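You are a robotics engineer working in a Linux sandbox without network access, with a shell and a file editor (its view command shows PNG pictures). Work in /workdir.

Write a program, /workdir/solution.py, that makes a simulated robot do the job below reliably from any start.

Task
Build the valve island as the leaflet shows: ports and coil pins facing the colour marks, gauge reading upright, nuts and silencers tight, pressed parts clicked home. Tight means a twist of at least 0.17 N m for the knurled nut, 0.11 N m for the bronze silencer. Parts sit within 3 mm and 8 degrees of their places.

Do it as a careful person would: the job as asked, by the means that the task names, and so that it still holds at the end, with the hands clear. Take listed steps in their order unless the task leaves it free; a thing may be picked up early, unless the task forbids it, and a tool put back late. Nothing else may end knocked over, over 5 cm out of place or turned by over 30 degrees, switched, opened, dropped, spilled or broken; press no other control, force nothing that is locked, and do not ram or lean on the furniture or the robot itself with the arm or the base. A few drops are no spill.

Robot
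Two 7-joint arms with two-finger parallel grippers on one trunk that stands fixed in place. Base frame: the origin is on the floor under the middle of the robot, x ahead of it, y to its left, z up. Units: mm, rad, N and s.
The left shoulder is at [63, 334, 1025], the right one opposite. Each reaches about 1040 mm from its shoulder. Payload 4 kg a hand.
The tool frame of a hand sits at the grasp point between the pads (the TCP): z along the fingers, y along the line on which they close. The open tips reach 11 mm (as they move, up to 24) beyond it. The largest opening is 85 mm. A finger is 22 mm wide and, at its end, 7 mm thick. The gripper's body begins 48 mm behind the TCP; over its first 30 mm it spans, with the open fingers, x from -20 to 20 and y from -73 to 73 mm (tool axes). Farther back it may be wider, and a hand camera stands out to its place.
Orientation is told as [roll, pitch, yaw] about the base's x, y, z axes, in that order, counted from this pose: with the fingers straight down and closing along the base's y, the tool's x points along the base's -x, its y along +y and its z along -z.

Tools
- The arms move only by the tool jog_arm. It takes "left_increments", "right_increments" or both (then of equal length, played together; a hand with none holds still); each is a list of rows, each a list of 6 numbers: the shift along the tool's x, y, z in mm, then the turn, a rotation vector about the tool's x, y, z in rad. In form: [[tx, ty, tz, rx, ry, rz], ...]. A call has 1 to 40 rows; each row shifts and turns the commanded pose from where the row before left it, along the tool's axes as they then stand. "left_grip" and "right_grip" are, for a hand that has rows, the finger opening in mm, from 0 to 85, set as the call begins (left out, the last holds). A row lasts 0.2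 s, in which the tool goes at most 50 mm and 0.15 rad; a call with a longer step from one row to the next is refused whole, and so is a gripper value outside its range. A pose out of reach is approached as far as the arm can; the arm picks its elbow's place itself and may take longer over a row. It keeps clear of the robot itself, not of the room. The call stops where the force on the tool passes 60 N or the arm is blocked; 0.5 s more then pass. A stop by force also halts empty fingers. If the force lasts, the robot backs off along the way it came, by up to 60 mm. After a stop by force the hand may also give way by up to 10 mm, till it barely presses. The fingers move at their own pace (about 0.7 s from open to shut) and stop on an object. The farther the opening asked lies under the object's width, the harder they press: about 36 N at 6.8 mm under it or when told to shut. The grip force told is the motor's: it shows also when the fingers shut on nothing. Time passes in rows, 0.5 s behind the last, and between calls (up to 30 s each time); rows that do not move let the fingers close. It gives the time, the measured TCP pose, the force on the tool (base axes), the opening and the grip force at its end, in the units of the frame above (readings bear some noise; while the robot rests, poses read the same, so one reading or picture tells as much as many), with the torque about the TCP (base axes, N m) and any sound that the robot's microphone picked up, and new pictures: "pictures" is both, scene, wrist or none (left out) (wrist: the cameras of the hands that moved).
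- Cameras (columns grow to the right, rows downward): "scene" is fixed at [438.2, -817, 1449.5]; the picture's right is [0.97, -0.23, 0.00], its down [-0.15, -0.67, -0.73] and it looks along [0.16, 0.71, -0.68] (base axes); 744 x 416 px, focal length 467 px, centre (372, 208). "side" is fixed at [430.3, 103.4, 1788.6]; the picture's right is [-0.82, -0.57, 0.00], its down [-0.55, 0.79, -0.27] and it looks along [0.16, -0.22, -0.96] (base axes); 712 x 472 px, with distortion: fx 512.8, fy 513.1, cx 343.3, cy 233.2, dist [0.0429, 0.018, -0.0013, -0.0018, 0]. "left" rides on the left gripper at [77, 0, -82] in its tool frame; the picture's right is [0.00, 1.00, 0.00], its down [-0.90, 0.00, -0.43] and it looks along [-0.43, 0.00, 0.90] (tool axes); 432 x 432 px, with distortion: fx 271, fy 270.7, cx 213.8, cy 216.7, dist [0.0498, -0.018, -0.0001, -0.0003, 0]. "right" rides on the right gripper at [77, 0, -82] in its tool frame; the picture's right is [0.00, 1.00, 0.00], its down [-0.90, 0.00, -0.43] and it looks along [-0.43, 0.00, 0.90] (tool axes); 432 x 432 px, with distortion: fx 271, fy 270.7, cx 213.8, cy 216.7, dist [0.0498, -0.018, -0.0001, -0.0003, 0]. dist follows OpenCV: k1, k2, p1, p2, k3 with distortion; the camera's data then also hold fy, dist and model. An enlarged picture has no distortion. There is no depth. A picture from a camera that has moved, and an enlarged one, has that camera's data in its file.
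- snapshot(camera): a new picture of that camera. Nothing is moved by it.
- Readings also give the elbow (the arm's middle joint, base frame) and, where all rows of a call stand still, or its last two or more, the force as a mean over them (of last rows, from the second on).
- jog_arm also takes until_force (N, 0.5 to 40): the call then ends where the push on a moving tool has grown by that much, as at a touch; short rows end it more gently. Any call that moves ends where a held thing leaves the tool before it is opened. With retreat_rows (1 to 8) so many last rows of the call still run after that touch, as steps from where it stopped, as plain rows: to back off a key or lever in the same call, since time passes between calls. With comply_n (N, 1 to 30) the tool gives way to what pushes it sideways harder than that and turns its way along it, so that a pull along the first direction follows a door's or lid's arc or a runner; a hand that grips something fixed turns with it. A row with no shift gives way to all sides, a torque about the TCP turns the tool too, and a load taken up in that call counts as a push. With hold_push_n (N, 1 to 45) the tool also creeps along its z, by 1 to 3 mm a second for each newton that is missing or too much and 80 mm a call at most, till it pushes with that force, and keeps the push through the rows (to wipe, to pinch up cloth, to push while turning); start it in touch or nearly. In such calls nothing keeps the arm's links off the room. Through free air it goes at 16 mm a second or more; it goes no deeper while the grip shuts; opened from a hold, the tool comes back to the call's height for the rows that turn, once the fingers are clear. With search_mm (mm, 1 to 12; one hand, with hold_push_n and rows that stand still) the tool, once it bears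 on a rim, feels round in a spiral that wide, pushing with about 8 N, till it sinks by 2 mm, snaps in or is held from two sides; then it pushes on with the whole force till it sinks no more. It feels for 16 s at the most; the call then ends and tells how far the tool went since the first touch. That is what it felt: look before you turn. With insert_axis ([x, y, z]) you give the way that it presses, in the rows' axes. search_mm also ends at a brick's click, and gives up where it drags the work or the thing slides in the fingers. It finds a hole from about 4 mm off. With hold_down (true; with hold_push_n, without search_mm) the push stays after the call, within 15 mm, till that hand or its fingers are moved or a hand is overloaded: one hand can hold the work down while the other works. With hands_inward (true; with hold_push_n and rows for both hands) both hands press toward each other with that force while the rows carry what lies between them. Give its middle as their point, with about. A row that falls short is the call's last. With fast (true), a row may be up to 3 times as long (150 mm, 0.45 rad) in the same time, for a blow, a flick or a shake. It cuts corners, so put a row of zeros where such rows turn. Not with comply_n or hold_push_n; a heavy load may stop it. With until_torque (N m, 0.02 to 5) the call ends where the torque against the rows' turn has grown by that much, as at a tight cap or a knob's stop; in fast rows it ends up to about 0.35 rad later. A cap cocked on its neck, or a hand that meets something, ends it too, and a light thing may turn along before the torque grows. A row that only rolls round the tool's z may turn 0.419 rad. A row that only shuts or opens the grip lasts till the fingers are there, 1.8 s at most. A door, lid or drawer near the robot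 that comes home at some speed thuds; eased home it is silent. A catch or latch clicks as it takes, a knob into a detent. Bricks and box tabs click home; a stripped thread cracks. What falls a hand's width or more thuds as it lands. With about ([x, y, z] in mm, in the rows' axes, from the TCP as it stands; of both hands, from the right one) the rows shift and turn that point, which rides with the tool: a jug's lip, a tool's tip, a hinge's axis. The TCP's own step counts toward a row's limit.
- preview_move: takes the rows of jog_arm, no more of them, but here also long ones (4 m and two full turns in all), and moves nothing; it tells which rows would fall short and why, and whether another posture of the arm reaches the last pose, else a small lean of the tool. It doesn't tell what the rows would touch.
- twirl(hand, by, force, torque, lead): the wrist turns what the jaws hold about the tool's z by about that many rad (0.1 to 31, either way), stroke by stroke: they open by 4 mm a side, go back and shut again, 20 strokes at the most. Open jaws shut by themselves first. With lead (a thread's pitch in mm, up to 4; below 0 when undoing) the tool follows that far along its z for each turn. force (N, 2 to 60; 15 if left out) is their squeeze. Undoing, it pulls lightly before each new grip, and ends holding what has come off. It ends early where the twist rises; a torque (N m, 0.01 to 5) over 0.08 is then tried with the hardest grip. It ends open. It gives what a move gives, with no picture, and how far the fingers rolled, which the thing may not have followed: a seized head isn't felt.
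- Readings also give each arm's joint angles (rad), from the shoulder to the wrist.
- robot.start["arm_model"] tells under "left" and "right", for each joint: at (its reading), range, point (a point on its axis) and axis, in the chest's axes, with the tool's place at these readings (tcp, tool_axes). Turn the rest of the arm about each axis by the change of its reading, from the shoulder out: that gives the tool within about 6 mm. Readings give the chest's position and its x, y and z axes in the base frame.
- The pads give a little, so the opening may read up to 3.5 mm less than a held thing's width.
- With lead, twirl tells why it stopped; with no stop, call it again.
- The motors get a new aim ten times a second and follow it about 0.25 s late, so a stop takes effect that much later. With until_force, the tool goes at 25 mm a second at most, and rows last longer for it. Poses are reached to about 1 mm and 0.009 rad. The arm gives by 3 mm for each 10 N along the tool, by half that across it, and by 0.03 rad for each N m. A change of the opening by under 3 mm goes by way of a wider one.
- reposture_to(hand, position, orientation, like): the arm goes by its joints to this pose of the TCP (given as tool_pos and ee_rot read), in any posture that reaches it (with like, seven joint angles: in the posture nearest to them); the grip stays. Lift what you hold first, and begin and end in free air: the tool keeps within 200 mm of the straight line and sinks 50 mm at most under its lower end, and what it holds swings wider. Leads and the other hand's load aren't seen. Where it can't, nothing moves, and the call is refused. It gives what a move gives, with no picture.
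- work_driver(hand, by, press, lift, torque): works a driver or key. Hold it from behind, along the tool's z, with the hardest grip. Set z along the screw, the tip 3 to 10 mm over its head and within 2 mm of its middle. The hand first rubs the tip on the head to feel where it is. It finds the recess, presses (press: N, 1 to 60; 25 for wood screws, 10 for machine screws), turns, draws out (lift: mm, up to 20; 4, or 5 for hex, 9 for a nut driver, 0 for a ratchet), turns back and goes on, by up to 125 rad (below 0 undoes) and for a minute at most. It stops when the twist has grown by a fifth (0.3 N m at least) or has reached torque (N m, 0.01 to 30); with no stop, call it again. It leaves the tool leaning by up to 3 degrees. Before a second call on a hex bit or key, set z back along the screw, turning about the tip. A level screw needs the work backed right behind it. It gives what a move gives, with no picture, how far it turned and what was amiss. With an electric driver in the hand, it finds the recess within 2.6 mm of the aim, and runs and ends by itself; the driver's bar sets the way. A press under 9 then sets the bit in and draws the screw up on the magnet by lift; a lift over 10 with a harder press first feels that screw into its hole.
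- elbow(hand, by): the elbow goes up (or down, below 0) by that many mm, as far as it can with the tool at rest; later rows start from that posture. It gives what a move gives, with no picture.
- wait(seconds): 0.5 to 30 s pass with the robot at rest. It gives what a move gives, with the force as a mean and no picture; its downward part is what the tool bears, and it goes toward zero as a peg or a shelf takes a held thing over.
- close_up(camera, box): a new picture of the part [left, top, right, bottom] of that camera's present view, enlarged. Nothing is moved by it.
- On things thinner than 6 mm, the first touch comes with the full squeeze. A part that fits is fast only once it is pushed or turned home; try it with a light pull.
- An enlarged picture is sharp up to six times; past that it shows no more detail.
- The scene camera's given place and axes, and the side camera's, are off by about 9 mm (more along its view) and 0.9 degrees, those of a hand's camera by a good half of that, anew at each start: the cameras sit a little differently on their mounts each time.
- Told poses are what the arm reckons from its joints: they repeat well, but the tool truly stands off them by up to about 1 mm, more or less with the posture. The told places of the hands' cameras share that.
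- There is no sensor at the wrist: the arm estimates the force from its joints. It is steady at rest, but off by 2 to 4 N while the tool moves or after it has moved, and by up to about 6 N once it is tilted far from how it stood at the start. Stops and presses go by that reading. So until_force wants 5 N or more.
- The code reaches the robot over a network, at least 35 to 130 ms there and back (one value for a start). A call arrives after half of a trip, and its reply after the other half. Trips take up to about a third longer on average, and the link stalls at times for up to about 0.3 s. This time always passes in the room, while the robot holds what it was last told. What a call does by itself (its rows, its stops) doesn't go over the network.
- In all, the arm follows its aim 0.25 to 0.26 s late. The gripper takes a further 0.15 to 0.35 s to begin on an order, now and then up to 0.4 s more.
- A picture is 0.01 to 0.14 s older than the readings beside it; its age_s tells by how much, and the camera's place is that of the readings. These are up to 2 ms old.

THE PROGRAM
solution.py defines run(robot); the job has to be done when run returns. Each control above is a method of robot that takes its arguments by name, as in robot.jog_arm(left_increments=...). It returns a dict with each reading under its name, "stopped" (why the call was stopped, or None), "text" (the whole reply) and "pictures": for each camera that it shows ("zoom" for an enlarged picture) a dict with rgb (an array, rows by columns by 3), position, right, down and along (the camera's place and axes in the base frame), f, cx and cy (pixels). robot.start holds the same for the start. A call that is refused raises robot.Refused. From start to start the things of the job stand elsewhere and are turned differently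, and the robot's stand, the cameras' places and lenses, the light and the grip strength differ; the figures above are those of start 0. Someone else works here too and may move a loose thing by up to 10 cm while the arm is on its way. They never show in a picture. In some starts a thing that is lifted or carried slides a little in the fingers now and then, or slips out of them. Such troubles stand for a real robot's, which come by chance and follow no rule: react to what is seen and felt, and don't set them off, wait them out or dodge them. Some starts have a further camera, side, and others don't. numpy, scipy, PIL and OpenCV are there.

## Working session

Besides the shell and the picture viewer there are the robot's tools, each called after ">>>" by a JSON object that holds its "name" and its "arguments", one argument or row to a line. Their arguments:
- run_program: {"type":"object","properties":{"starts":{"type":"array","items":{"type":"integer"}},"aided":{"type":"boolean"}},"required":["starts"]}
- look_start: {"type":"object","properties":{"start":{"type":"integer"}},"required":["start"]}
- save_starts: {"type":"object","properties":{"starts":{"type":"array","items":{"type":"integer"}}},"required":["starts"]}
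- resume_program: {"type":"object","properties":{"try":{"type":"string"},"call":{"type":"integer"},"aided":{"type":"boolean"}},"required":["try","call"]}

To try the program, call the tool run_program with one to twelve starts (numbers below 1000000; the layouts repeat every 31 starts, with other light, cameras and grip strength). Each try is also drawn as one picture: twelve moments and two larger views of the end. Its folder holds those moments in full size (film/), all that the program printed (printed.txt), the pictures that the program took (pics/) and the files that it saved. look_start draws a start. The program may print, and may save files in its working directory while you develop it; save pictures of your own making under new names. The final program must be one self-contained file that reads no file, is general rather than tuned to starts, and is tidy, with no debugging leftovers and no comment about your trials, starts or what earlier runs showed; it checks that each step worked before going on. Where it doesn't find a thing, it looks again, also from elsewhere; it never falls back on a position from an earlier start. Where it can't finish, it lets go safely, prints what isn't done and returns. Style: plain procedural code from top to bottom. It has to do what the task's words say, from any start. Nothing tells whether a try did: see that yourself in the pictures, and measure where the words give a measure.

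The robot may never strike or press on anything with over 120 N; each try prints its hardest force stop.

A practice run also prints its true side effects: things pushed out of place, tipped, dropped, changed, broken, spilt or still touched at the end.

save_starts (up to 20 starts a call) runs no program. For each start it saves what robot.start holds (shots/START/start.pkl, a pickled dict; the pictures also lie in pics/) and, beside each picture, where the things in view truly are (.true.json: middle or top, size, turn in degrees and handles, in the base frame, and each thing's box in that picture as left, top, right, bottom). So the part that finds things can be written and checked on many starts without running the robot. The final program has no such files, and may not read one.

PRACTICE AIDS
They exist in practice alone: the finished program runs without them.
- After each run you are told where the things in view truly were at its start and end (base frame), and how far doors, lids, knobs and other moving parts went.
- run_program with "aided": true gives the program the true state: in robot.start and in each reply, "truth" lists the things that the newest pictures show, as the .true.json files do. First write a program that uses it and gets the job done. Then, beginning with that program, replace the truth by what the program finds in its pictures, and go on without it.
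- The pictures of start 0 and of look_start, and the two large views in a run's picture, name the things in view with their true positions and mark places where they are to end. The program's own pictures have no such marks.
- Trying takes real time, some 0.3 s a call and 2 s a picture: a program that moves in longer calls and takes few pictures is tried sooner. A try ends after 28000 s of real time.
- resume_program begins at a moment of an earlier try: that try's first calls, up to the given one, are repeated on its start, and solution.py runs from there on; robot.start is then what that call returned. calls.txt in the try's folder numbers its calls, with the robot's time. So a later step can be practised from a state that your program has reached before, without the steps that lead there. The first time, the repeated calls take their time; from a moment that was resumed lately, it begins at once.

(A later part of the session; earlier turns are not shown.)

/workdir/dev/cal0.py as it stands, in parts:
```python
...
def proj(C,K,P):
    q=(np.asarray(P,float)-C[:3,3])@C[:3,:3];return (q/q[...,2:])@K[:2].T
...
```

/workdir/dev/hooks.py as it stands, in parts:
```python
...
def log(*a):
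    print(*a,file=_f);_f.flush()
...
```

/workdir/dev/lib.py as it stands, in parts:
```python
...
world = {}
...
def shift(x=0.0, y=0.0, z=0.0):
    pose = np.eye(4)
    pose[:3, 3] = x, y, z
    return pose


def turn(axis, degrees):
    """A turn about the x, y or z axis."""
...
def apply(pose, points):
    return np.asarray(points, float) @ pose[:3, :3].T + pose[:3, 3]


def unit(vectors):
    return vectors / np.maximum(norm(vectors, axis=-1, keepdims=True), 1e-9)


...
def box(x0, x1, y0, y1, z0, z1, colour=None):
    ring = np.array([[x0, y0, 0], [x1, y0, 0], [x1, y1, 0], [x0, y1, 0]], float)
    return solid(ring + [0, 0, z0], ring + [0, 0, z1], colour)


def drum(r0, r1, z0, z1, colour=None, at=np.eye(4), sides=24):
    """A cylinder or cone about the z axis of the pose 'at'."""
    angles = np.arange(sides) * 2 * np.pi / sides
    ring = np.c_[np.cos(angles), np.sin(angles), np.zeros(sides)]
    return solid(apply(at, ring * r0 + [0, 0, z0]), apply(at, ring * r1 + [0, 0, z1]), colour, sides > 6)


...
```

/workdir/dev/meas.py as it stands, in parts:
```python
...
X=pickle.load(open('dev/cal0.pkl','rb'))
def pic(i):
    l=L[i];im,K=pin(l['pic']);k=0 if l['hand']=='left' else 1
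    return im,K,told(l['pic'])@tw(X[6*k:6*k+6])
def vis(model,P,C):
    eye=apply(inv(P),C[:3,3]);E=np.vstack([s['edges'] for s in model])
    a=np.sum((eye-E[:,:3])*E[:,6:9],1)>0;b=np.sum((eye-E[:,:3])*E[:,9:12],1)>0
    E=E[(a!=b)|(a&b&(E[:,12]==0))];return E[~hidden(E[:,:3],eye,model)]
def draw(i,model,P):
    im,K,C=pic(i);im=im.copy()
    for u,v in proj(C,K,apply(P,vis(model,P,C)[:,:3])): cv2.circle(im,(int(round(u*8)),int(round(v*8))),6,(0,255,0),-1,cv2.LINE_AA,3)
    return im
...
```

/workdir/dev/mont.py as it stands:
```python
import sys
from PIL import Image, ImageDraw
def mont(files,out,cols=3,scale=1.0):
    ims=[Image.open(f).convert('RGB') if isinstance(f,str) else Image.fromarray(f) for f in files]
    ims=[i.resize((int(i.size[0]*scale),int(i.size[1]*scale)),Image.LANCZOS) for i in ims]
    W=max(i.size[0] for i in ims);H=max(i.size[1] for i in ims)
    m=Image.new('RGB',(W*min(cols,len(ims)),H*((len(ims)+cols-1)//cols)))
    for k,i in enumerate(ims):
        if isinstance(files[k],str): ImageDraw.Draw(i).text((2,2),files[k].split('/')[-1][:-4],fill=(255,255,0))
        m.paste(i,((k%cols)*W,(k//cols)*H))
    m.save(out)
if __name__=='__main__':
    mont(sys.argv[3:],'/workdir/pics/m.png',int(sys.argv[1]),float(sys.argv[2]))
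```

>>> {"name": "run_program", "arguments": {
  "starts": [0,4,5,8,14,15]
}}

```text
start 0: the program ran to its end; ended at 83 s after 46 calls; force stops 0; side effects: none; picture: runs/007_start0/film.png
truly, at the start (base frame, mm): solenoid coil middle [629.0, -87.0, 755.0], turned 36.0 degrees; solenoid coil middle [588.0, 8.0, 755.0], turned -8.0 degrees; solenoid coil middle [705.0, -51.0, 755.0], turned 1.0 degrees; solenoid coil middle [608.0, -329.0, 755.0], turned 146.0 degrees; red valve middle [551.0, 256.0, 775.0], turned 1.0 degrees; knurled nut middle [599.0, 90.0, 747.0], turned -144.0 degrees; yellow valve middle [757.0, 208.0, 775.0], turned -78.0 degrees; knurled nut middle [827.0, -303.0, 747.0], turned 104.0 degrees; green valve middle [657.0, 256.0, 775.0], turned -27.0 degrees; knurled nut middle [577.0, -220.0, 747.0], turned -6.0 degrees; blue valve middle [864.0, 210.0, 775.0], turned -128.0 degrees; knurled nut middle [688.0, -126.0, 747.0], turned -78.0 degrees; blanking plate middle [573.0, -452.0, 748.0], turned 67.0 degrees; bronze silencer middle [664.0, -446.0, 762.0], turned 87.0 degrees; bronze silencer middle [526.0, -331.0, 762.0], turned 21.0 degrees; air coupling middle [572.0, -139.0, 766.0], turned -69.0 degrees
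truly, at the end (base frame, mm): solenoid coil middle [629.0, -87.0, 755.0], turned 36.0 degrees; solenoid coil middle [588.0, 8.0, 755.0], turned -8.0 degrees; solenoid coil middle [705.0, -51.0, 755.0], turned 1.0 degrees; solenoid coil middle [608.0, -329.0, 755.0], turned 146.0 degrees; red valve middle [551.0, 256.0, 775.0], turned 1.0 degrees; knurled nut middle [599.0, 90.0, 747.0], turned -144.0 degrees; yellow valve middle [757.0, 208.0, 775.0], turned -78.0 degrees; knurled nut middle [827.0, -303.0, 747.0], turned 104.0 degrees; green valve middle [657.0, 256.0, 775.0], turned -27.0 degrees; knurled nut middle [577.0, -220.0, 747.0], turned -6.0 degrees; blue valve middle [864.0, 210.0, 775.0], turned -128.0 degrees; knurled nut middle [688.0, -126.0, 747.0], turned -78.0 degrees; blanking plate middle [573.0, -452.0, 748.0], turned 67.0 degrees; bronze silencer middle [664.0, -446.0, 762.0], turned 87.0 degrees; bronze silencer middle [526.0, -331.0, 762.0], turned 21.0 degrees; air coupling middle [572.0, -139.0, 766.0], turned -69.0 degrees
0.76 left [-4.6  -1.72  9.71] [768.27 -26.64 776.39] 0.39 0.12
0.76 right [ 2.29  0.43 -4.84] [767.98 -26.6  776.12] 0.48 0.12

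start 4: the program ran to its end; ended at 82 s after 49 calls; force stops 0; side effects: none; picture: runs/007_start4/film.png
truly, at the start (base frame, mm): solenoid coil middle [902.0, 262.0, 755.0], turned 163.0 degrees; solenoid coil middle [507.0, 272.0, 755.0], turned 100.0 degrees; solenoid coil middle [581.0, -261.0, 755.0], turned -106.0 degrees; solenoid coil middle [721.0, 222.0, 755.0], turned -140.0 degrees; red valve middle [555.0, 72.0, 775.0], turned 48.0 degrees; knurled nut middle [596.0, -85.0, 747.0], turned 9.0 degrees; yellow valve middle [566.0, 182.0, 775.0], turned 59.0 degrees; knurled nut middle [493.0, -332.0, 747.0], turned -75.0 degrees; green valve middle [609.0, 361.0, 775.0], turned 78.0 degrees; knurled nut middle [861.0, -426.0, 747.0], turned -63.0 degrees; blue valve middle [649.0, 63.0, 775.0], turned 3.0 degrees; knurled nut middle [737.0, -488.0, 747.0], turned -98.0 degrees; blanking plate middle [651.0, -454.0, 748.0], turned 172.0 degrees; bronze silencer middle [564.0, -394.0, 762.0], turned -65.0 degrees; bronze silencer middle [710.0, -239.0, 762.0], turned -110.0 degrees; air coupling middle [530.0, -92.0, 766.0], turned 17.0 degrees
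truly, at the end (base frame, mm): solenoid coil middle [902.0, 262.0, 755.0], turned 163.0 degrees; solenoid coil middle [507.0, 272.0, 755.0], turned 100.0 degrees; solenoid coil middle [581.0, -261.0, 755.0], turned -106.0 degrees; solenoid coil middle [721.0, 222.0, 755.0], turned -140.0 degrees; red valve middle [555.0, 72.0, 775.0], turned 48.0 degrees; knurled nut middle [596.0, -85.0, 747.0], turned 9.0 degrees; yellow valve middle [566.0, 182.0, 775.0], turned 59.0 degrees; knurled nut middle [493.0, -332.0, 747.0], turned -75.0 degrees; green valve middle [609.0, 361.0, 775.0], turned 78.0 degrees; knurled nut middle [861.0, -426.0, 747.0], turned -63.0 degrees; blue valve middle [648.0, 63.0, 775.0], turned 4.0 degrees; knurled nut middle [737.0, -488.0, 747.0], turned -98.0 degrees; blanking plate middle [651.0, -454.0, 748.0], turned 172.0 degrees; bronze silencer middle [564.0, -394.0, 762.0], turned -65.0 degrees; bronze silencer middle [710.0, -239.0, 762.0], turned -110.0 degrees; air coupling middle [530.0, -92.0, 766.0], turned 17.0 degrees
0.79 left [-0.5  -3.77  4.77] [718.68  24.04 776.74] 0.29 0.06
0.79 right [-0.56  3.84  3.58] [718.01  24.02 774.12] 0.48 0.18

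start 5: the program ran to its end; ended at 79 s after 46 calls; force stops 0; side effects: none; picture: runs/007_start5/film.png
truly, at the start (base frame, mm): solenoid coil middle [566.0, 29.0, 755.0], turned 86.0 degrees; solenoid coil middle [747.0, 216.0, 755.0], turned 129.0 degrees; solenoid coil middle [598.0, 273.0, 755.0], turned 16.0 degrees; solenoid coil middle [624.0, 78.0, 755.0], turned 169.0 degrees; red valve middle [666.0, 384.0, 775.0], turned -27.0 degrees; knurled nut middle [641.0, -107.0, 747.0], turned 65.0 degrees; yellow valve middle [534.0, 423.0, 775.0], turned -88.0 degrees; knurled nut middle [553.0, -192.0, 747.0], turned 174.0 degrees; green valve middle [534.0, 237.0, 775.0], turned 157.0 degrees; knurled nut middle [538.0, -86.0, 747.0], turned 141.0 degrees; blue valve middle [634.0, 198.0, 775.0], turned -158.0 degrees; knurled nut middle [894.0, -287.0, 747.0], turned -116.0 degrees; blanking plate middle [521.0, -284.0, 748.0], turned 3.0 degrees; bronze silencer middle [624.0, -313.0, 762.0], turned 98.0 degrees; bronze silencer middle [785.0, -86.0, 762.0], turned -173.0 degrees; air coupling middle [617.0, -243.0, 766.0], turned 24.0 degrees
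truly, at the end (base frame, mm): solenoid coil middle [566.0, 29.0, 755.0], turned 86.0 degrees; solenoid coil middle [747.0, 216.0, 755.0], turned 129.0 degrees; solenoid coil middle [598.0, 273.0, 755.0], turned 16.0 degrees; solenoid coil middle [624.0, 78.0, 755.0], turned 169.0 degrees; red valve middle [666.0, 384.0, 775.0], turned -27.0 degrees; knurled nut middle [641.0, -107.0, 747.0], turned 65.0 degrees; yellow valve middle [534.0, 423.0, 775.0], turned -88.0 degrees; knurled nut middle [553.0, -192.0, 747.0], turned 174.0 degrees; green valve middle [534.0, 237.0, 775.0], turned 157.0 degrees; knurled nut middle [538.0, -86.0, 747.0], turned 141.0 degrees; blue valve middle [634.0, 198.0, 775.0], turned -158.0 degrees; knurled nut middle [894.0, -287.0, 747.0], turned -116.0 degrees; blanking plate middle [521.0, -284.0, 748.0], turned 3.0 degrees; bronze silencer middle [624.0, -313.0, 762.0], turned 98.0 degrees; bronze silencer middle [785.0, -86.0, 762.0], turned -173.0 degrees; air coupling middle [617.0, -243.0, 766.0], turned 24.0 degrees
0.78 left [-2.53 -1.48 -9.3 ] [717.51  23.79 776.46] 0.22 0.17
0.78 right [ 2.59 -0.93 -3.09] [717.83  23.46 776.06] 0.0 0.07

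start 8: the program ran to its end; ended at 57 s after 46 calls; force stops 0; side effects: none; picture: runs/007_start8/film.png
truly, at the start (base frame, mm): solenoid coil middle [510.0, 254.0, 755.0], turned 151.0 degrees; solenoid coil middle [656.0, 341.0, 755.0], turned -95.0 degrees; solenoid coil middle [599.0, -70.0, 755.0], turned -129.0 degrees; solenoid coil middle [578.0, -128.0, 755.0], turned -14.0 degrees; red valve middle [617.0, -9.0, 775.0], turned 108.0 degrees; knurled nut middle [572.0, -349.0, 747.0], turned 91.0 degrees; yellow valve middle [657.0, 229.0, 775.0], turned -1.0 degrees; knurled nut middle [505.0, -329.0, 747.0], turned 119.0 degrees; green valve middle [787.0, 180.0, 775.0], turned 163.0 degrees; knurled nut middle [672.0, -562.0, 747.0], turned 163.0 degrees; blue valve middle [557.0, 69.0, 775.0], turned 36.0 degrees; knurled nut middle [625.0, -149.0, 747.0], turned 87.0 degrees; blanking plate middle [792.0, -559.0, 748.0], turned -148.0 degrees; bronze silencer middle [847.0, -473.0, 762.0], turned 153.0 degrees; bronze silencer middle [740.0, -299.0, 751.0], turned 14.0 degrees; air coupling middle [608.0, -200.0, 751.0], turned -100.0 degrees
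truly, at the end (base frame, mm): solenoid coil middle [510.0, 254.0, 755.0], turned 151.0 degrees; solenoid coil middle [656.0, 341.0, 755.0], turned -95.0 degrees; solenoid coil middle [599.0, -70.0, 755.0], turned -129.0 degrees; solenoid coil middle [578.0, -128.0, 755.0], turned -14.0 degrees; red valve middle [617.0, -9.0, 775.0], turned 108.0 degrees; knurled nut middle [572.0, -349.0, 747.0], turned 91.0 degrees; yellow valve middle [657.0, 229.0, 775.0], turned -1.0 degrees; knurled nut middle [505.0, -329.0, 747.0], turned 119.0 degrees; green valve middle [787.0, 180.0, 775.0], turned 163.0 degrees; knurled nut middle [672.0, -562.0, 747.0], turned 163.0 degrees; blue valve middle [557.0, 69.0, 775.0], turned 36.0 degrees; knurled nut middle [625.0, -149.0, 747.0], turned 87.0 degrees; blanking plate middle [792.0, -559.0, 748.0], turned -148.0 degrees; bronze silencer middle [847.0, -473.0, 762.0], turned 153.0 degrees; bronze silencer middle [740.0, -299.0, 751.0], turned 14.0 degrees; air coupling middle [608.0, -200.0, 751.0], turned -100.0 degrees
0.8 left [ 2.73 -1.21  0.82] [717.73 -25.99 776.16] -0.38 0.04
short right -15
short right -65
short right 25
short right -35
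short right -20
0.8 right [ 6.79  0.96 -7.81] [711.44 -26.84 784.88] 0.28 0.12
short right 30 120
short right -210 120
short right -210 390
short right 30 390

start 14: the program ran to its end; ended at 80 s after 46 calls; force stops 0; side effects: none; picture: runs/007_start14/film.png
truly, at the start (base frame, mm): solenoid coil middle [628.0, 56.0, 755.0], turned 78.0 degrees; solenoid coil middle [532.0, -360.0, 755.0], turned 0.0 degrees; solenoid coil middle [584.0, -296.0, 755.0], turned 180.0 degrees; solenoid coil middle [499.0, 58.0, 755.0], turned -166.0 degrees; red valve middle [603.0, 131.0, 775.0], turned 75.0 degrees; knurled nut middle [544.0, -309.0, 747.0], turned 4.0 degrees; yellow valve middle [596.0, 248.0, 775.0], turned -67.0 degrees; knurled nut middle [556.0, -545.0, 747.0], turned 149.0 degrees; green valve middle [772.0, 324.0, 775.0], turned 131.0 degrees; knurled nut middle [582.0, -48.0, 747.0], turned -95.0 degrees; blue valve middle [807.0, 163.0, 775.0], turned -77.0 degrees; knurled nut middle [554.0, -446.0, 747.0], turned 80.0 degrees; blanking plate middle [638.0, -394.0, 748.0], turned -58.0 degrees; bronze silencer middle [640.0, -203.0, 762.0], turned -24.0 degrees; bronze silencer middle [609.0, -553.0, 762.0], turned -93.0 degrees; air coupling middle [890.0, -380.0, 751.0], turned -85.0 degrees
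truly, at the end (base frame, mm): solenoid coil middle [628.0, 56.0, 755.0], turned 78.0 degrees; solenoid coil middle [532.0, -360.0, 755.0], turned 0.0 degrees; solenoid coil middle [584.0, -296.0, 755.0], turned 180.0 degrees; solenoid coil middle [499.0, 58.0, 755.0], turned -166.0 degrees; red valve middle [603.0, 131.0, 775.0], turned 75.0 degrees; knurled nut middle [544.0, -309.0, 747.0], turned 4.0 degrees; yellow valve middle [596.0, 248.0, 775.0], turned -67.0 degrees; knurled nut middle [556.0, -545.0, 747.0], turned 149.0 degrees; green valve middle [772.0, 324.0, 775.0], turned 131.0 degrees; knurled nut middle [582.0, -48.0, 747.0], turned -95.0 degrees; blue valve middle [807.0, 163.0, 775.0], turned -77.0 degrees; knurled nut middle [554.0, -446.0, 747.0], turned 80.0 degrees; blanking plate middle [638.0, -394.0, 748.0], turned -58.0 degrees; bronze silencer middle [640.0, -203.0, 762.0], turned -24.0 degrees; bronze silencer middle [609.0, -553.0, 762.0], turned -93.0 degrees; air coupling middle [890.0, -380.0, 751.0], turned -85.0 degrees
0.73 left [ 0.63 -0.51 -1.07] [718.63 -74.05 774.12] 0.58 0.12
0.73 right [-0.18 -5.74 -3.33] [717.26 -75.88 776.58] 0.26 0.17

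start 15: the program ran to its end; ended at 83 s after 46 calls; force stops 0; side effects: none; picture: runs/007_start15/film.png
truly, at the start (base frame, mm): solenoid coil middle [671.0, 290.0, 755.0], turned 63.0 degrees; solenoid coil middle [691.0, 360.0, 755.0], turned 151.0 degrees; solenoid coil middle [528.0, -12.0, 755.0], turned -144.0 degrees; solenoid coil middle [490.0, -104.0, 755.0], turned 59.0 degrees; red valve middle [436.0, 206.0, 775.0], turned 175.0 degrees; knurled nut middle [718.0, -203.0, 747.0], turned -135.0 degrees; yellow valve middle [772.0, 334.0, 775.0], turned 100.0 degrees; knurled nut middle [448.0, -201.0, 747.0], turned -179.0 degrees; green valve middle [444.0, 128.0, 775.0], turned 92.0 degrees; knurled nut middle [409.0, -87.0, 747.0], turned 59.0 degrees; blue valve middle [617.0, 354.0, 775.0], turned 63.0 degrees; knurled nut middle [802.0, -380.0, 747.0], turned -105.0 degrees; blanking plate middle [421.0, -305.0, 748.0], turned -175.0 degrees; bronze silencer middle [583.0, -376.0, 762.0], turned -52.0 degrees; bronze silencer middle [667.0, -197.0, 762.0], turned -29.0 degrees; air coupling middle [701.0, -112.0, 764.0], turned 11.0 degrees
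truly, at the end (base frame, mm): solenoid coil middle [671.0, 290.0, 755.0], turned 63.0 degrees; solenoid coil middle [691.0, 360.0, 755.0], turned 151.0 degrees; solenoid coil middle [528.0, -12.0, 755.0], turned -144.0 degrees; solenoid coil middle [490.0, -104.0, 755.0], turned 59.0 degrees; red valve middle [436.0, 206.0, 775.0], turned 175.0 degrees; knurled nut middle [718.0, -203.0, 747.0], turned -135.0 degrees; yellow valve middle [772.0, 334.0, 775.0], turned 100.0 degrees; knurled nut middle [448.0, -201.0, 747.0], turned -179.0 degrees; green valve middle [444.0, 128.0, 775.0], turned 92.0 degrees; knurled nut middle [409.0, -87.0, 747.0], turned 59.0 degrees; blue valve middle [617.0, 354.0, 775.0], turned 63.0 degrees; knurled nut middle [802.0, -380.0, 747.0], turned -105.0 degrees; blanking plate middle [421.0, -305.0, 748.0], turned -175.0 degrees; bronze silencer middle [583.0, -376.0, 762.0], turned -52.0 degrees; bronze silencer middle [667.0, -197.0, 762.0], turned -29.0 degrees; air coupling middle [701.0, -112.0, 764.0], turned 11.0 degrees
0.47 left [3.25 3.3  9.25] [619.01  74.04 776.42] 0.34 0.07
0.47 right [-0.58 -1.57 -5.67] [618.85  73.85 775.42] 0.42 0.15
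```

```bash
cd /workdir; ls runs
```

```text
001_start0
003_start0
004_start0
005_start0
006_start0
007_start0
007_start14
007_start15
007_start4
007_start5
007_start8
```

```bash
cd /workdir; grep right_incr runs/007_start8/log.txt | head -3 | cut -c1-520; echo; grep _incr runs/007_start14/log.txt | sed 's/.*jog_arm//' | cut -c1-230 | tail -12
cat > dev/off.py <<'EOF'
import sys,pickle,glob,json,time;sys.path.insert(0,'/workdir/dev')
from lib import *
import lib
from mont import mont
np.set_printoptions(suppress=True,precision=2,linewidth=200)
def load(run):
    run=glob.glob(f'/workdir/runs/{run}')[0]
    L=pickle.load(open(run+'/log.pkl','rb'))
    for l in L: l['rgb']=cv2.imdecode(l['rgb'],1)
    world.clear();world.update(pickle.load(open(run+'/world.pkl','rb')))
    return L
def truth(s):
    th={}
    for f in glob.glob(f'/workdir/shots/{s}/pics/*.true.json'):
        for t in json.load(open(f))['things']: th[(t['name'],tuple(t['centre']))]=t
    return list(th.values())
EOF
cat > t.py <<'EOF'
import sys;sys.path.insert(0,'dev')
from off import *
o=[]
for s,ix in ((4,(0,3,4,7)),(5,(0,1,4,5)),(14,(0,5,6,7)),(15,(0,1,4,5))):
    L=load(f'007_start{s}');P=[l['rgb'] for l in L if l['tag']=='survey'];o+=[P[i] for i in ix]+[[l['rgb'] for l in L if l['tag']=='leaf'][s%2]]
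mont(o,'pics/m.png',5,0.85)
EOF
python3 t.py
```

```text
  #2 <module>/run/move/jog jog_arm {'right_increments': 26} t 8.4 [507.0, -350.4, 999.4] [-0.024, -0.017, 0.962] F [-1.2, 0.0, 1.8] M [0.05, -0.06, 0.09] w 85.2 0.1 q [-0.67, 1.269, -2.084, 1.559, 1.264, 2.047, 3.063]  ['right hand out of reach, approached as far as the arm can: row 9 (row 9: joint 6, 7 at its end (1 is at the shoulder); short by 4.0 mm and 0.122 rad)']
  #26 <module>/run/move/jog jog_arm {'right_increments': 24} t 46.6 [507.2, -348.2, 998.8] [-0.03, -0.023, 0.97] F [-1.0, 2.6, 0.6] M [-0.36, -0.15, 0.03] w 85.2 0.0 q [-0.67, 1.269, -2.084, 1.569, 1.264, 2.039, 3.063]  ['right hand out of reach, approached as far as the arm can: row 1 (row 1: joint 6, 7 at its end (1 is at the shoulder); short by 14.0 mm and 0.105 rad)']
  #28 <module>/run/move/jog jog_arm {'right_increments': 31} t 47.6 [506.7, -347.1, 998.0] [-0.03, -0.023, 0.979] F [-1.0, 2.8, 1.2] M [-0.34, -0.15, 0.09] w 85.2 0.1 q [-0.665, 1.278, -2.093, 1.571, 1.271, 2.049, 3.065]  ['right hand out of reach, approached as far as the arm can: row 1 (row 1: joint 6, 7 at its end (1 is at the shoulder); short by 11.0 mm and 0.105 rad)']

 {'left_increments': 15} t 46.8 [450.4, 400.6, 1001.3] [-0.002, 0.087, -3.138] F [-0.1, 0.2, -0.1] M [-0.05, -0.06, -0.02] w 85.2 0.0 q [-0.611, 0.237, -0.513, 1.777, 0.122, 1.073, 0.058]  
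 {'right_increments': 10} t 49.5 [682.6, -113.6, 838.7] [-0.002, 0.473, -2.883] F [-1.4, -0.4, -0.1] M [-0.04, -0.13, 0.11] w 85.2 0.1 q [0.25, 0.771, -0.169, 1.562, 0.436, 0.374, -0.457]  
 {'right_increments': 11} t 52.4 [701.7, -159.6, 816.2] [-0.002, 0.524, -2.007] F [-1.2, -2.0, -0.3] M [0.21, 0.07, -0.11] w 85.2 0.0 q [-0.377, 1.129, -0.934, 1.314, 0.55, 0.709, 0.723]  
 {'right_increments': 21} t 57.3 [673.9, -104.1, 817.5] [0.002, 0.735, 2.707] F [-0.4, 0.3, -0.1] M [-0.2, 0.12, -0.04] w 85.2 0.2 q [1.012, 0.977, 0.663, 1.571, 0.323, 0.374, -1.415]  
 {'right_increments': 15} t 61.0 [669.6, -108.6, 910.4] [0.003, 0.614, -2.529] F [-2.0, -0.7, 0.0] M [-0.13, -0.11, -0.07] w 85.2 0.1 q [-0.108, 0.693, -0.574, 1.662, 0.508, 0.309, -0.075]  
 {'right_increments': 7} t 63.2 [658.2, -125.6, 811.1] [0.0, 1.009, -2.796] F [-3.0, -0.8, 0.8] M [-0.19, 0.04, -0.02] w 85.2 0.1 q [0.417, 0.899, 0.141, 2.117, 0.096, -0.883, -0.145]  
 {'right_increments': 9} t 66.4 [713.7, -236.2, 942.9] [0.0, 0.443, -3.14] F [-1.7, -0.2, -1.1] M [-0.08, -0.05, -0.01] w 85.2 0.0 q [0.11, 0.637, -0.112, 1.403, 0.232, 0.677, -0.333]  
 {'right_increments': 7} t 68.5 [473.3, -236.8, 942.5] [-0.002, 0.449, -3.14] F [-0.9, 0.2, 0.7] M [-0.16, -0.01, -0.14] w 85.2 0.1 q [0.309, 0.162, -0.009, 2.176, 0.36, 0.394, -0.621]  
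 {'right_increments': 8} t 71.1 [474.8, -507.7, 943.6] [-0.004, 0.447, -3.142] F [-1.8, 0.7, -0.7] M [-0.21, -0.11, -0.14] w 85.2 0.1 q [-0.73, 0.248, -0.192, 2.063, -0.405, 0.483, 0.88]  
 {'right_increments': 7} t 73.2 [715.1, -505.6, 942.9] [0.005, 0.444, -3.138] F [-1.3, 1.1, -0.2] M [-0.24, -0.05, -0.22] w 85.2 0.1 q [-0.33, 0.679, -0.009, 1.316, -0.192, 0.731, 0.443]  
 {'right_increments': 13} t 76.5 [682.0, -457.1, 1037.5] [0.002, 1.223, -2.534] F [-4.1, -0.6, 1.0] M [0.05, -0.07, -0.38] w 85.2 0.0 q [-1.267, 0.984, -1.138, 1.66, -0.648, 0.445, 1.794]  
 {'right_increments': 15} t 80.2 [449.6, -400.9, 1000.8] [0.002, 0.084, -3.139] F [-0.5, -0.8, -0.7] M [-0.04, 0.14, -0.17] w 85.2 0.1 q [-0.524, 0.225, -0.403, 1.778, 0.089, 1.073, 0.094]  
```

View /workdir/pics/m.png

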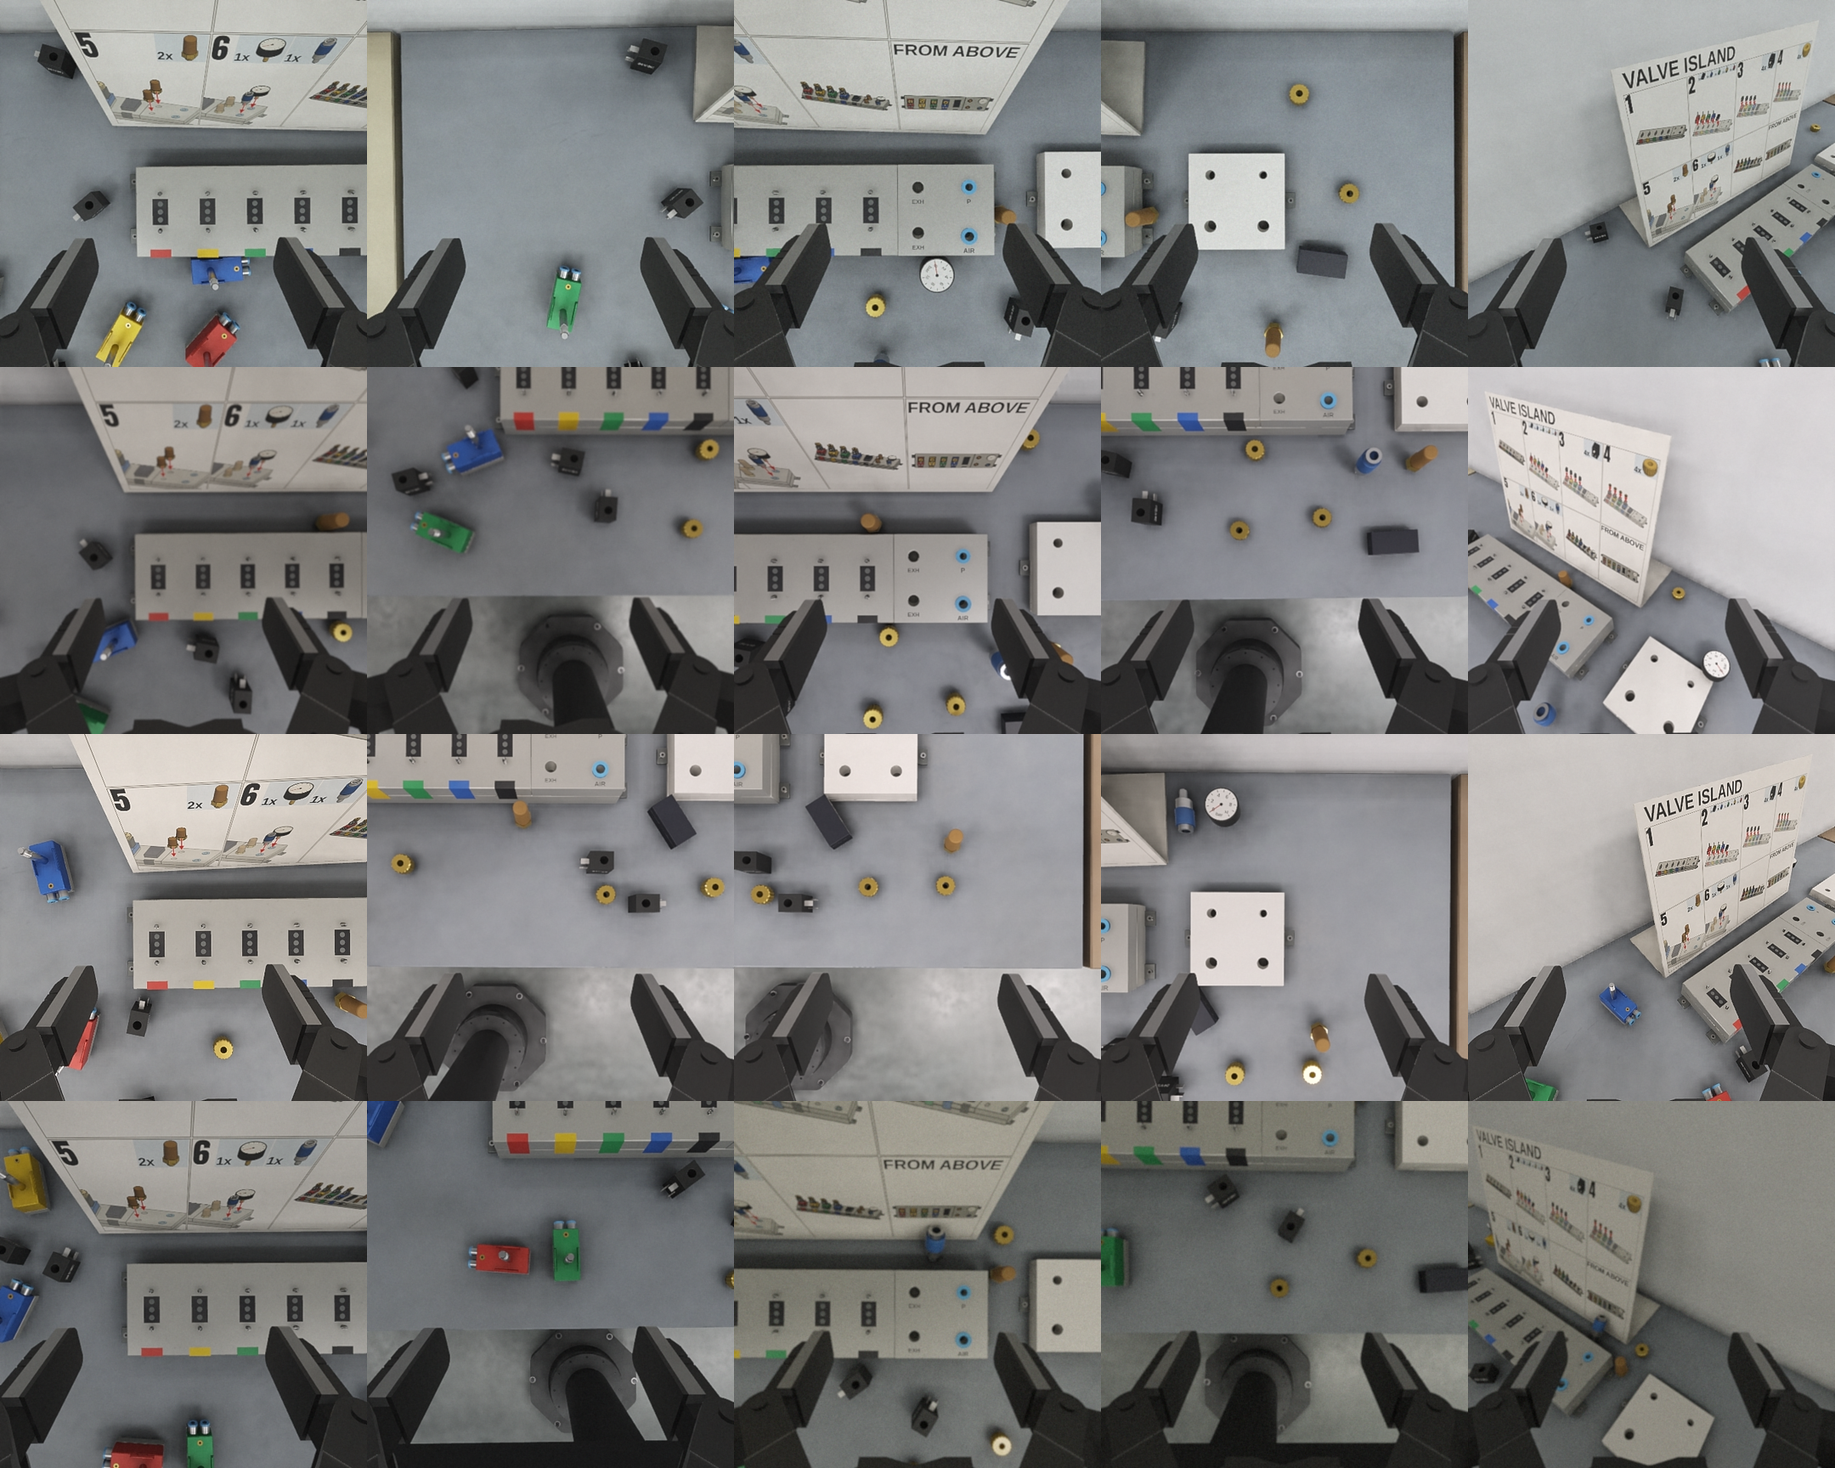

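```bash
cd /workdir; cat > t.py <<'EOF'
import sys;sys.path.insert(0,'dev')
from meas import *
from scipy.optimize import minimize
np.set_printoptions(suppress=True,precision=2,linewidth=200)
GR={}
def score(model,P,ids,sig):
    s=0
    for i in ids:
        if (i,sig) not in GR:
            im,K,C=pic(i);g=cv2.GaussianBlur(np.sqrt(im.astype(np.float32)),(0,0),sig)
            GR[i,sig]=(cv2.Sobel(g,-1,1,0),cv2.Sobel(g,-1,0,1),K,C)
        gx,gy,K,C=GR[i,sig];E=vis(model,P,C)
        a=proj(C,K,apply(P,E[:,:3]));t=unit(proj(C,K,apply(P,E[:,:3]+.1*E[:,3:6]))-a);a=a.astype(np.float32)[None]
        d=cv2.remap(gx,a[...,0],a[...,1],1)[0]*t[:,1:]-cv2.remap(gy,a[...,0],a[...,1],1)[0]*t[:,:1]
        s+=np.mean(np.sqrt(norm(d,axis=1)))
    return s
out=[]
def fitd(name,mk,x0,views):
    x=np.array(x0,float)
    for sig in (3,1.2):
        f=lambda x:-sum(score(mk(x),pf(x),ids,sig) for pf,ids in views)
        best=f(x)
        for st in ((1,.5) if sig>2 else (.3,.1)):
            for it in range(5):
                ch=0
                for k in range(len(x)):
                    for s in (st,-st):
                        y=x.copy();y[k]+=s;v=f(y)
                        if v<best: best,x,ch=v,y,1;break
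                if not ch:break
    print(name,x)
    for pf,ids in views:
        for i in ids: out.append(draw(i,mk(x),pf(x)))
P=lambda x,y,a:shift(x,y,740)@turn('z',a)
def valve(x):
    b,h,sx,th,pz,py,pl,rh=x[6:]
    m=[box(-30,30,-15,15,0,b),box(-30,30,-15,15,b,h),drum(4.5,4.5,h,th,at=shift(sx)),drum(4,4,th,69,at=shift(sx)),drum(4,3,69,70,at=shift(sx)),drum(3,3,h,h+.1,at=shift(-23.5))]
    for s in(-1,1):
        m+=[drum(5,5,30,pl-2,at=shift(0,s*py,pz)@turn('y',-90)),drum(5,5,pl-2,pl,at=shift(0,s*py,pz)@turn('y',-90)),box(-8,20,s*13-1.2,s*13+1.2,h,h+rh)]
    return m
fitd('valve',valve,[551,259.3,91.5,660.3,259.5,63,8.5,26,8,56,17,6.7,38.5,3],[(lambda x:P(*x[:3]),[5]),(lambda x:P(*x[3:6]),[6])])
def sil(x): return [drum(x[3],x[3],0.8,x[4]),drum(11.5,11.5,x[4],x[5],sides=6),drum(x[6],x[7],x[5],42),drum(x[7],x[7]-2,42,44)]
fitd('sil',sil,[665,-447,-2,6.2,8,16,9.5,8],[(lambda x:P(*x[:3]),[22,23])])
def air(x): return [drum(x[3],x[3],1,x[4]),drum(x[5],x[5],x[4],x[6]),drum(11.5,11.5,x[6],x[7]),drum(x[8],x[8],x[7],52),drum(x[9],x[9],52,52.1)]
fitd('air',air,[572.8,-139.2,0,5,14,10,24,45,9,5.3],[(lambda x:P(*x[:3]),[24,25])])
def port(x): return [drum(x[0],x[0],0,.1,at=shift(x[1],x[2])),drum(x[0],x[0],0,.1,at=shift(x[3],x[2])),drum(x[4],x[4],0,x[5],at=shift(x[6],x[7])),drum(x[8],x[8],0,x[5],at=shift(x[9],x[7])),drum(x[10],x[10],x[5],x[5]+.1,at=shift(x[6],x[7])),drum(x[11],x[11],x[5],x[5]+.1,at=shift(x[9],x[7])),box(x[12],x[13],x[14],135,-36,0)]
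fitd('port',port,[6.8,26,-162,-26,8.5,2,26,-220,9.5,-29,4.3,5.3,-53,52,-250],[(lambda x:shift(*X[16:19])@turn('z',np.degrees(X[19])),[18,19,12,13])])
mont(out[:2]+out[3:4]+out[5:6]+out[7:9],'pics/m.png',3)
EOF
time python3 t.py
```

```text
valve [550.8 259.6  91.6 659.9 259.7  63.3   9.6  26.8   7.7  57.8  18.1   6.9  40.1   2.8]
sil [ 664.4 -446.5   -3.     5.6    8.1   17.    10.6    8.6]
air [ 572.6 -139.1    4.9    4.8   14.2   10.4   25.8   45.3    9.1    5.4]
port [   6.9   25.7 -162.3  -26.2    8.6    1.4   26.  -220.1    9.5  -30.1    4.3    5.3  -52.4   51.9 -248.5]
real	1m4.076s
user	1m3.897s
sys	0m0.156s
```

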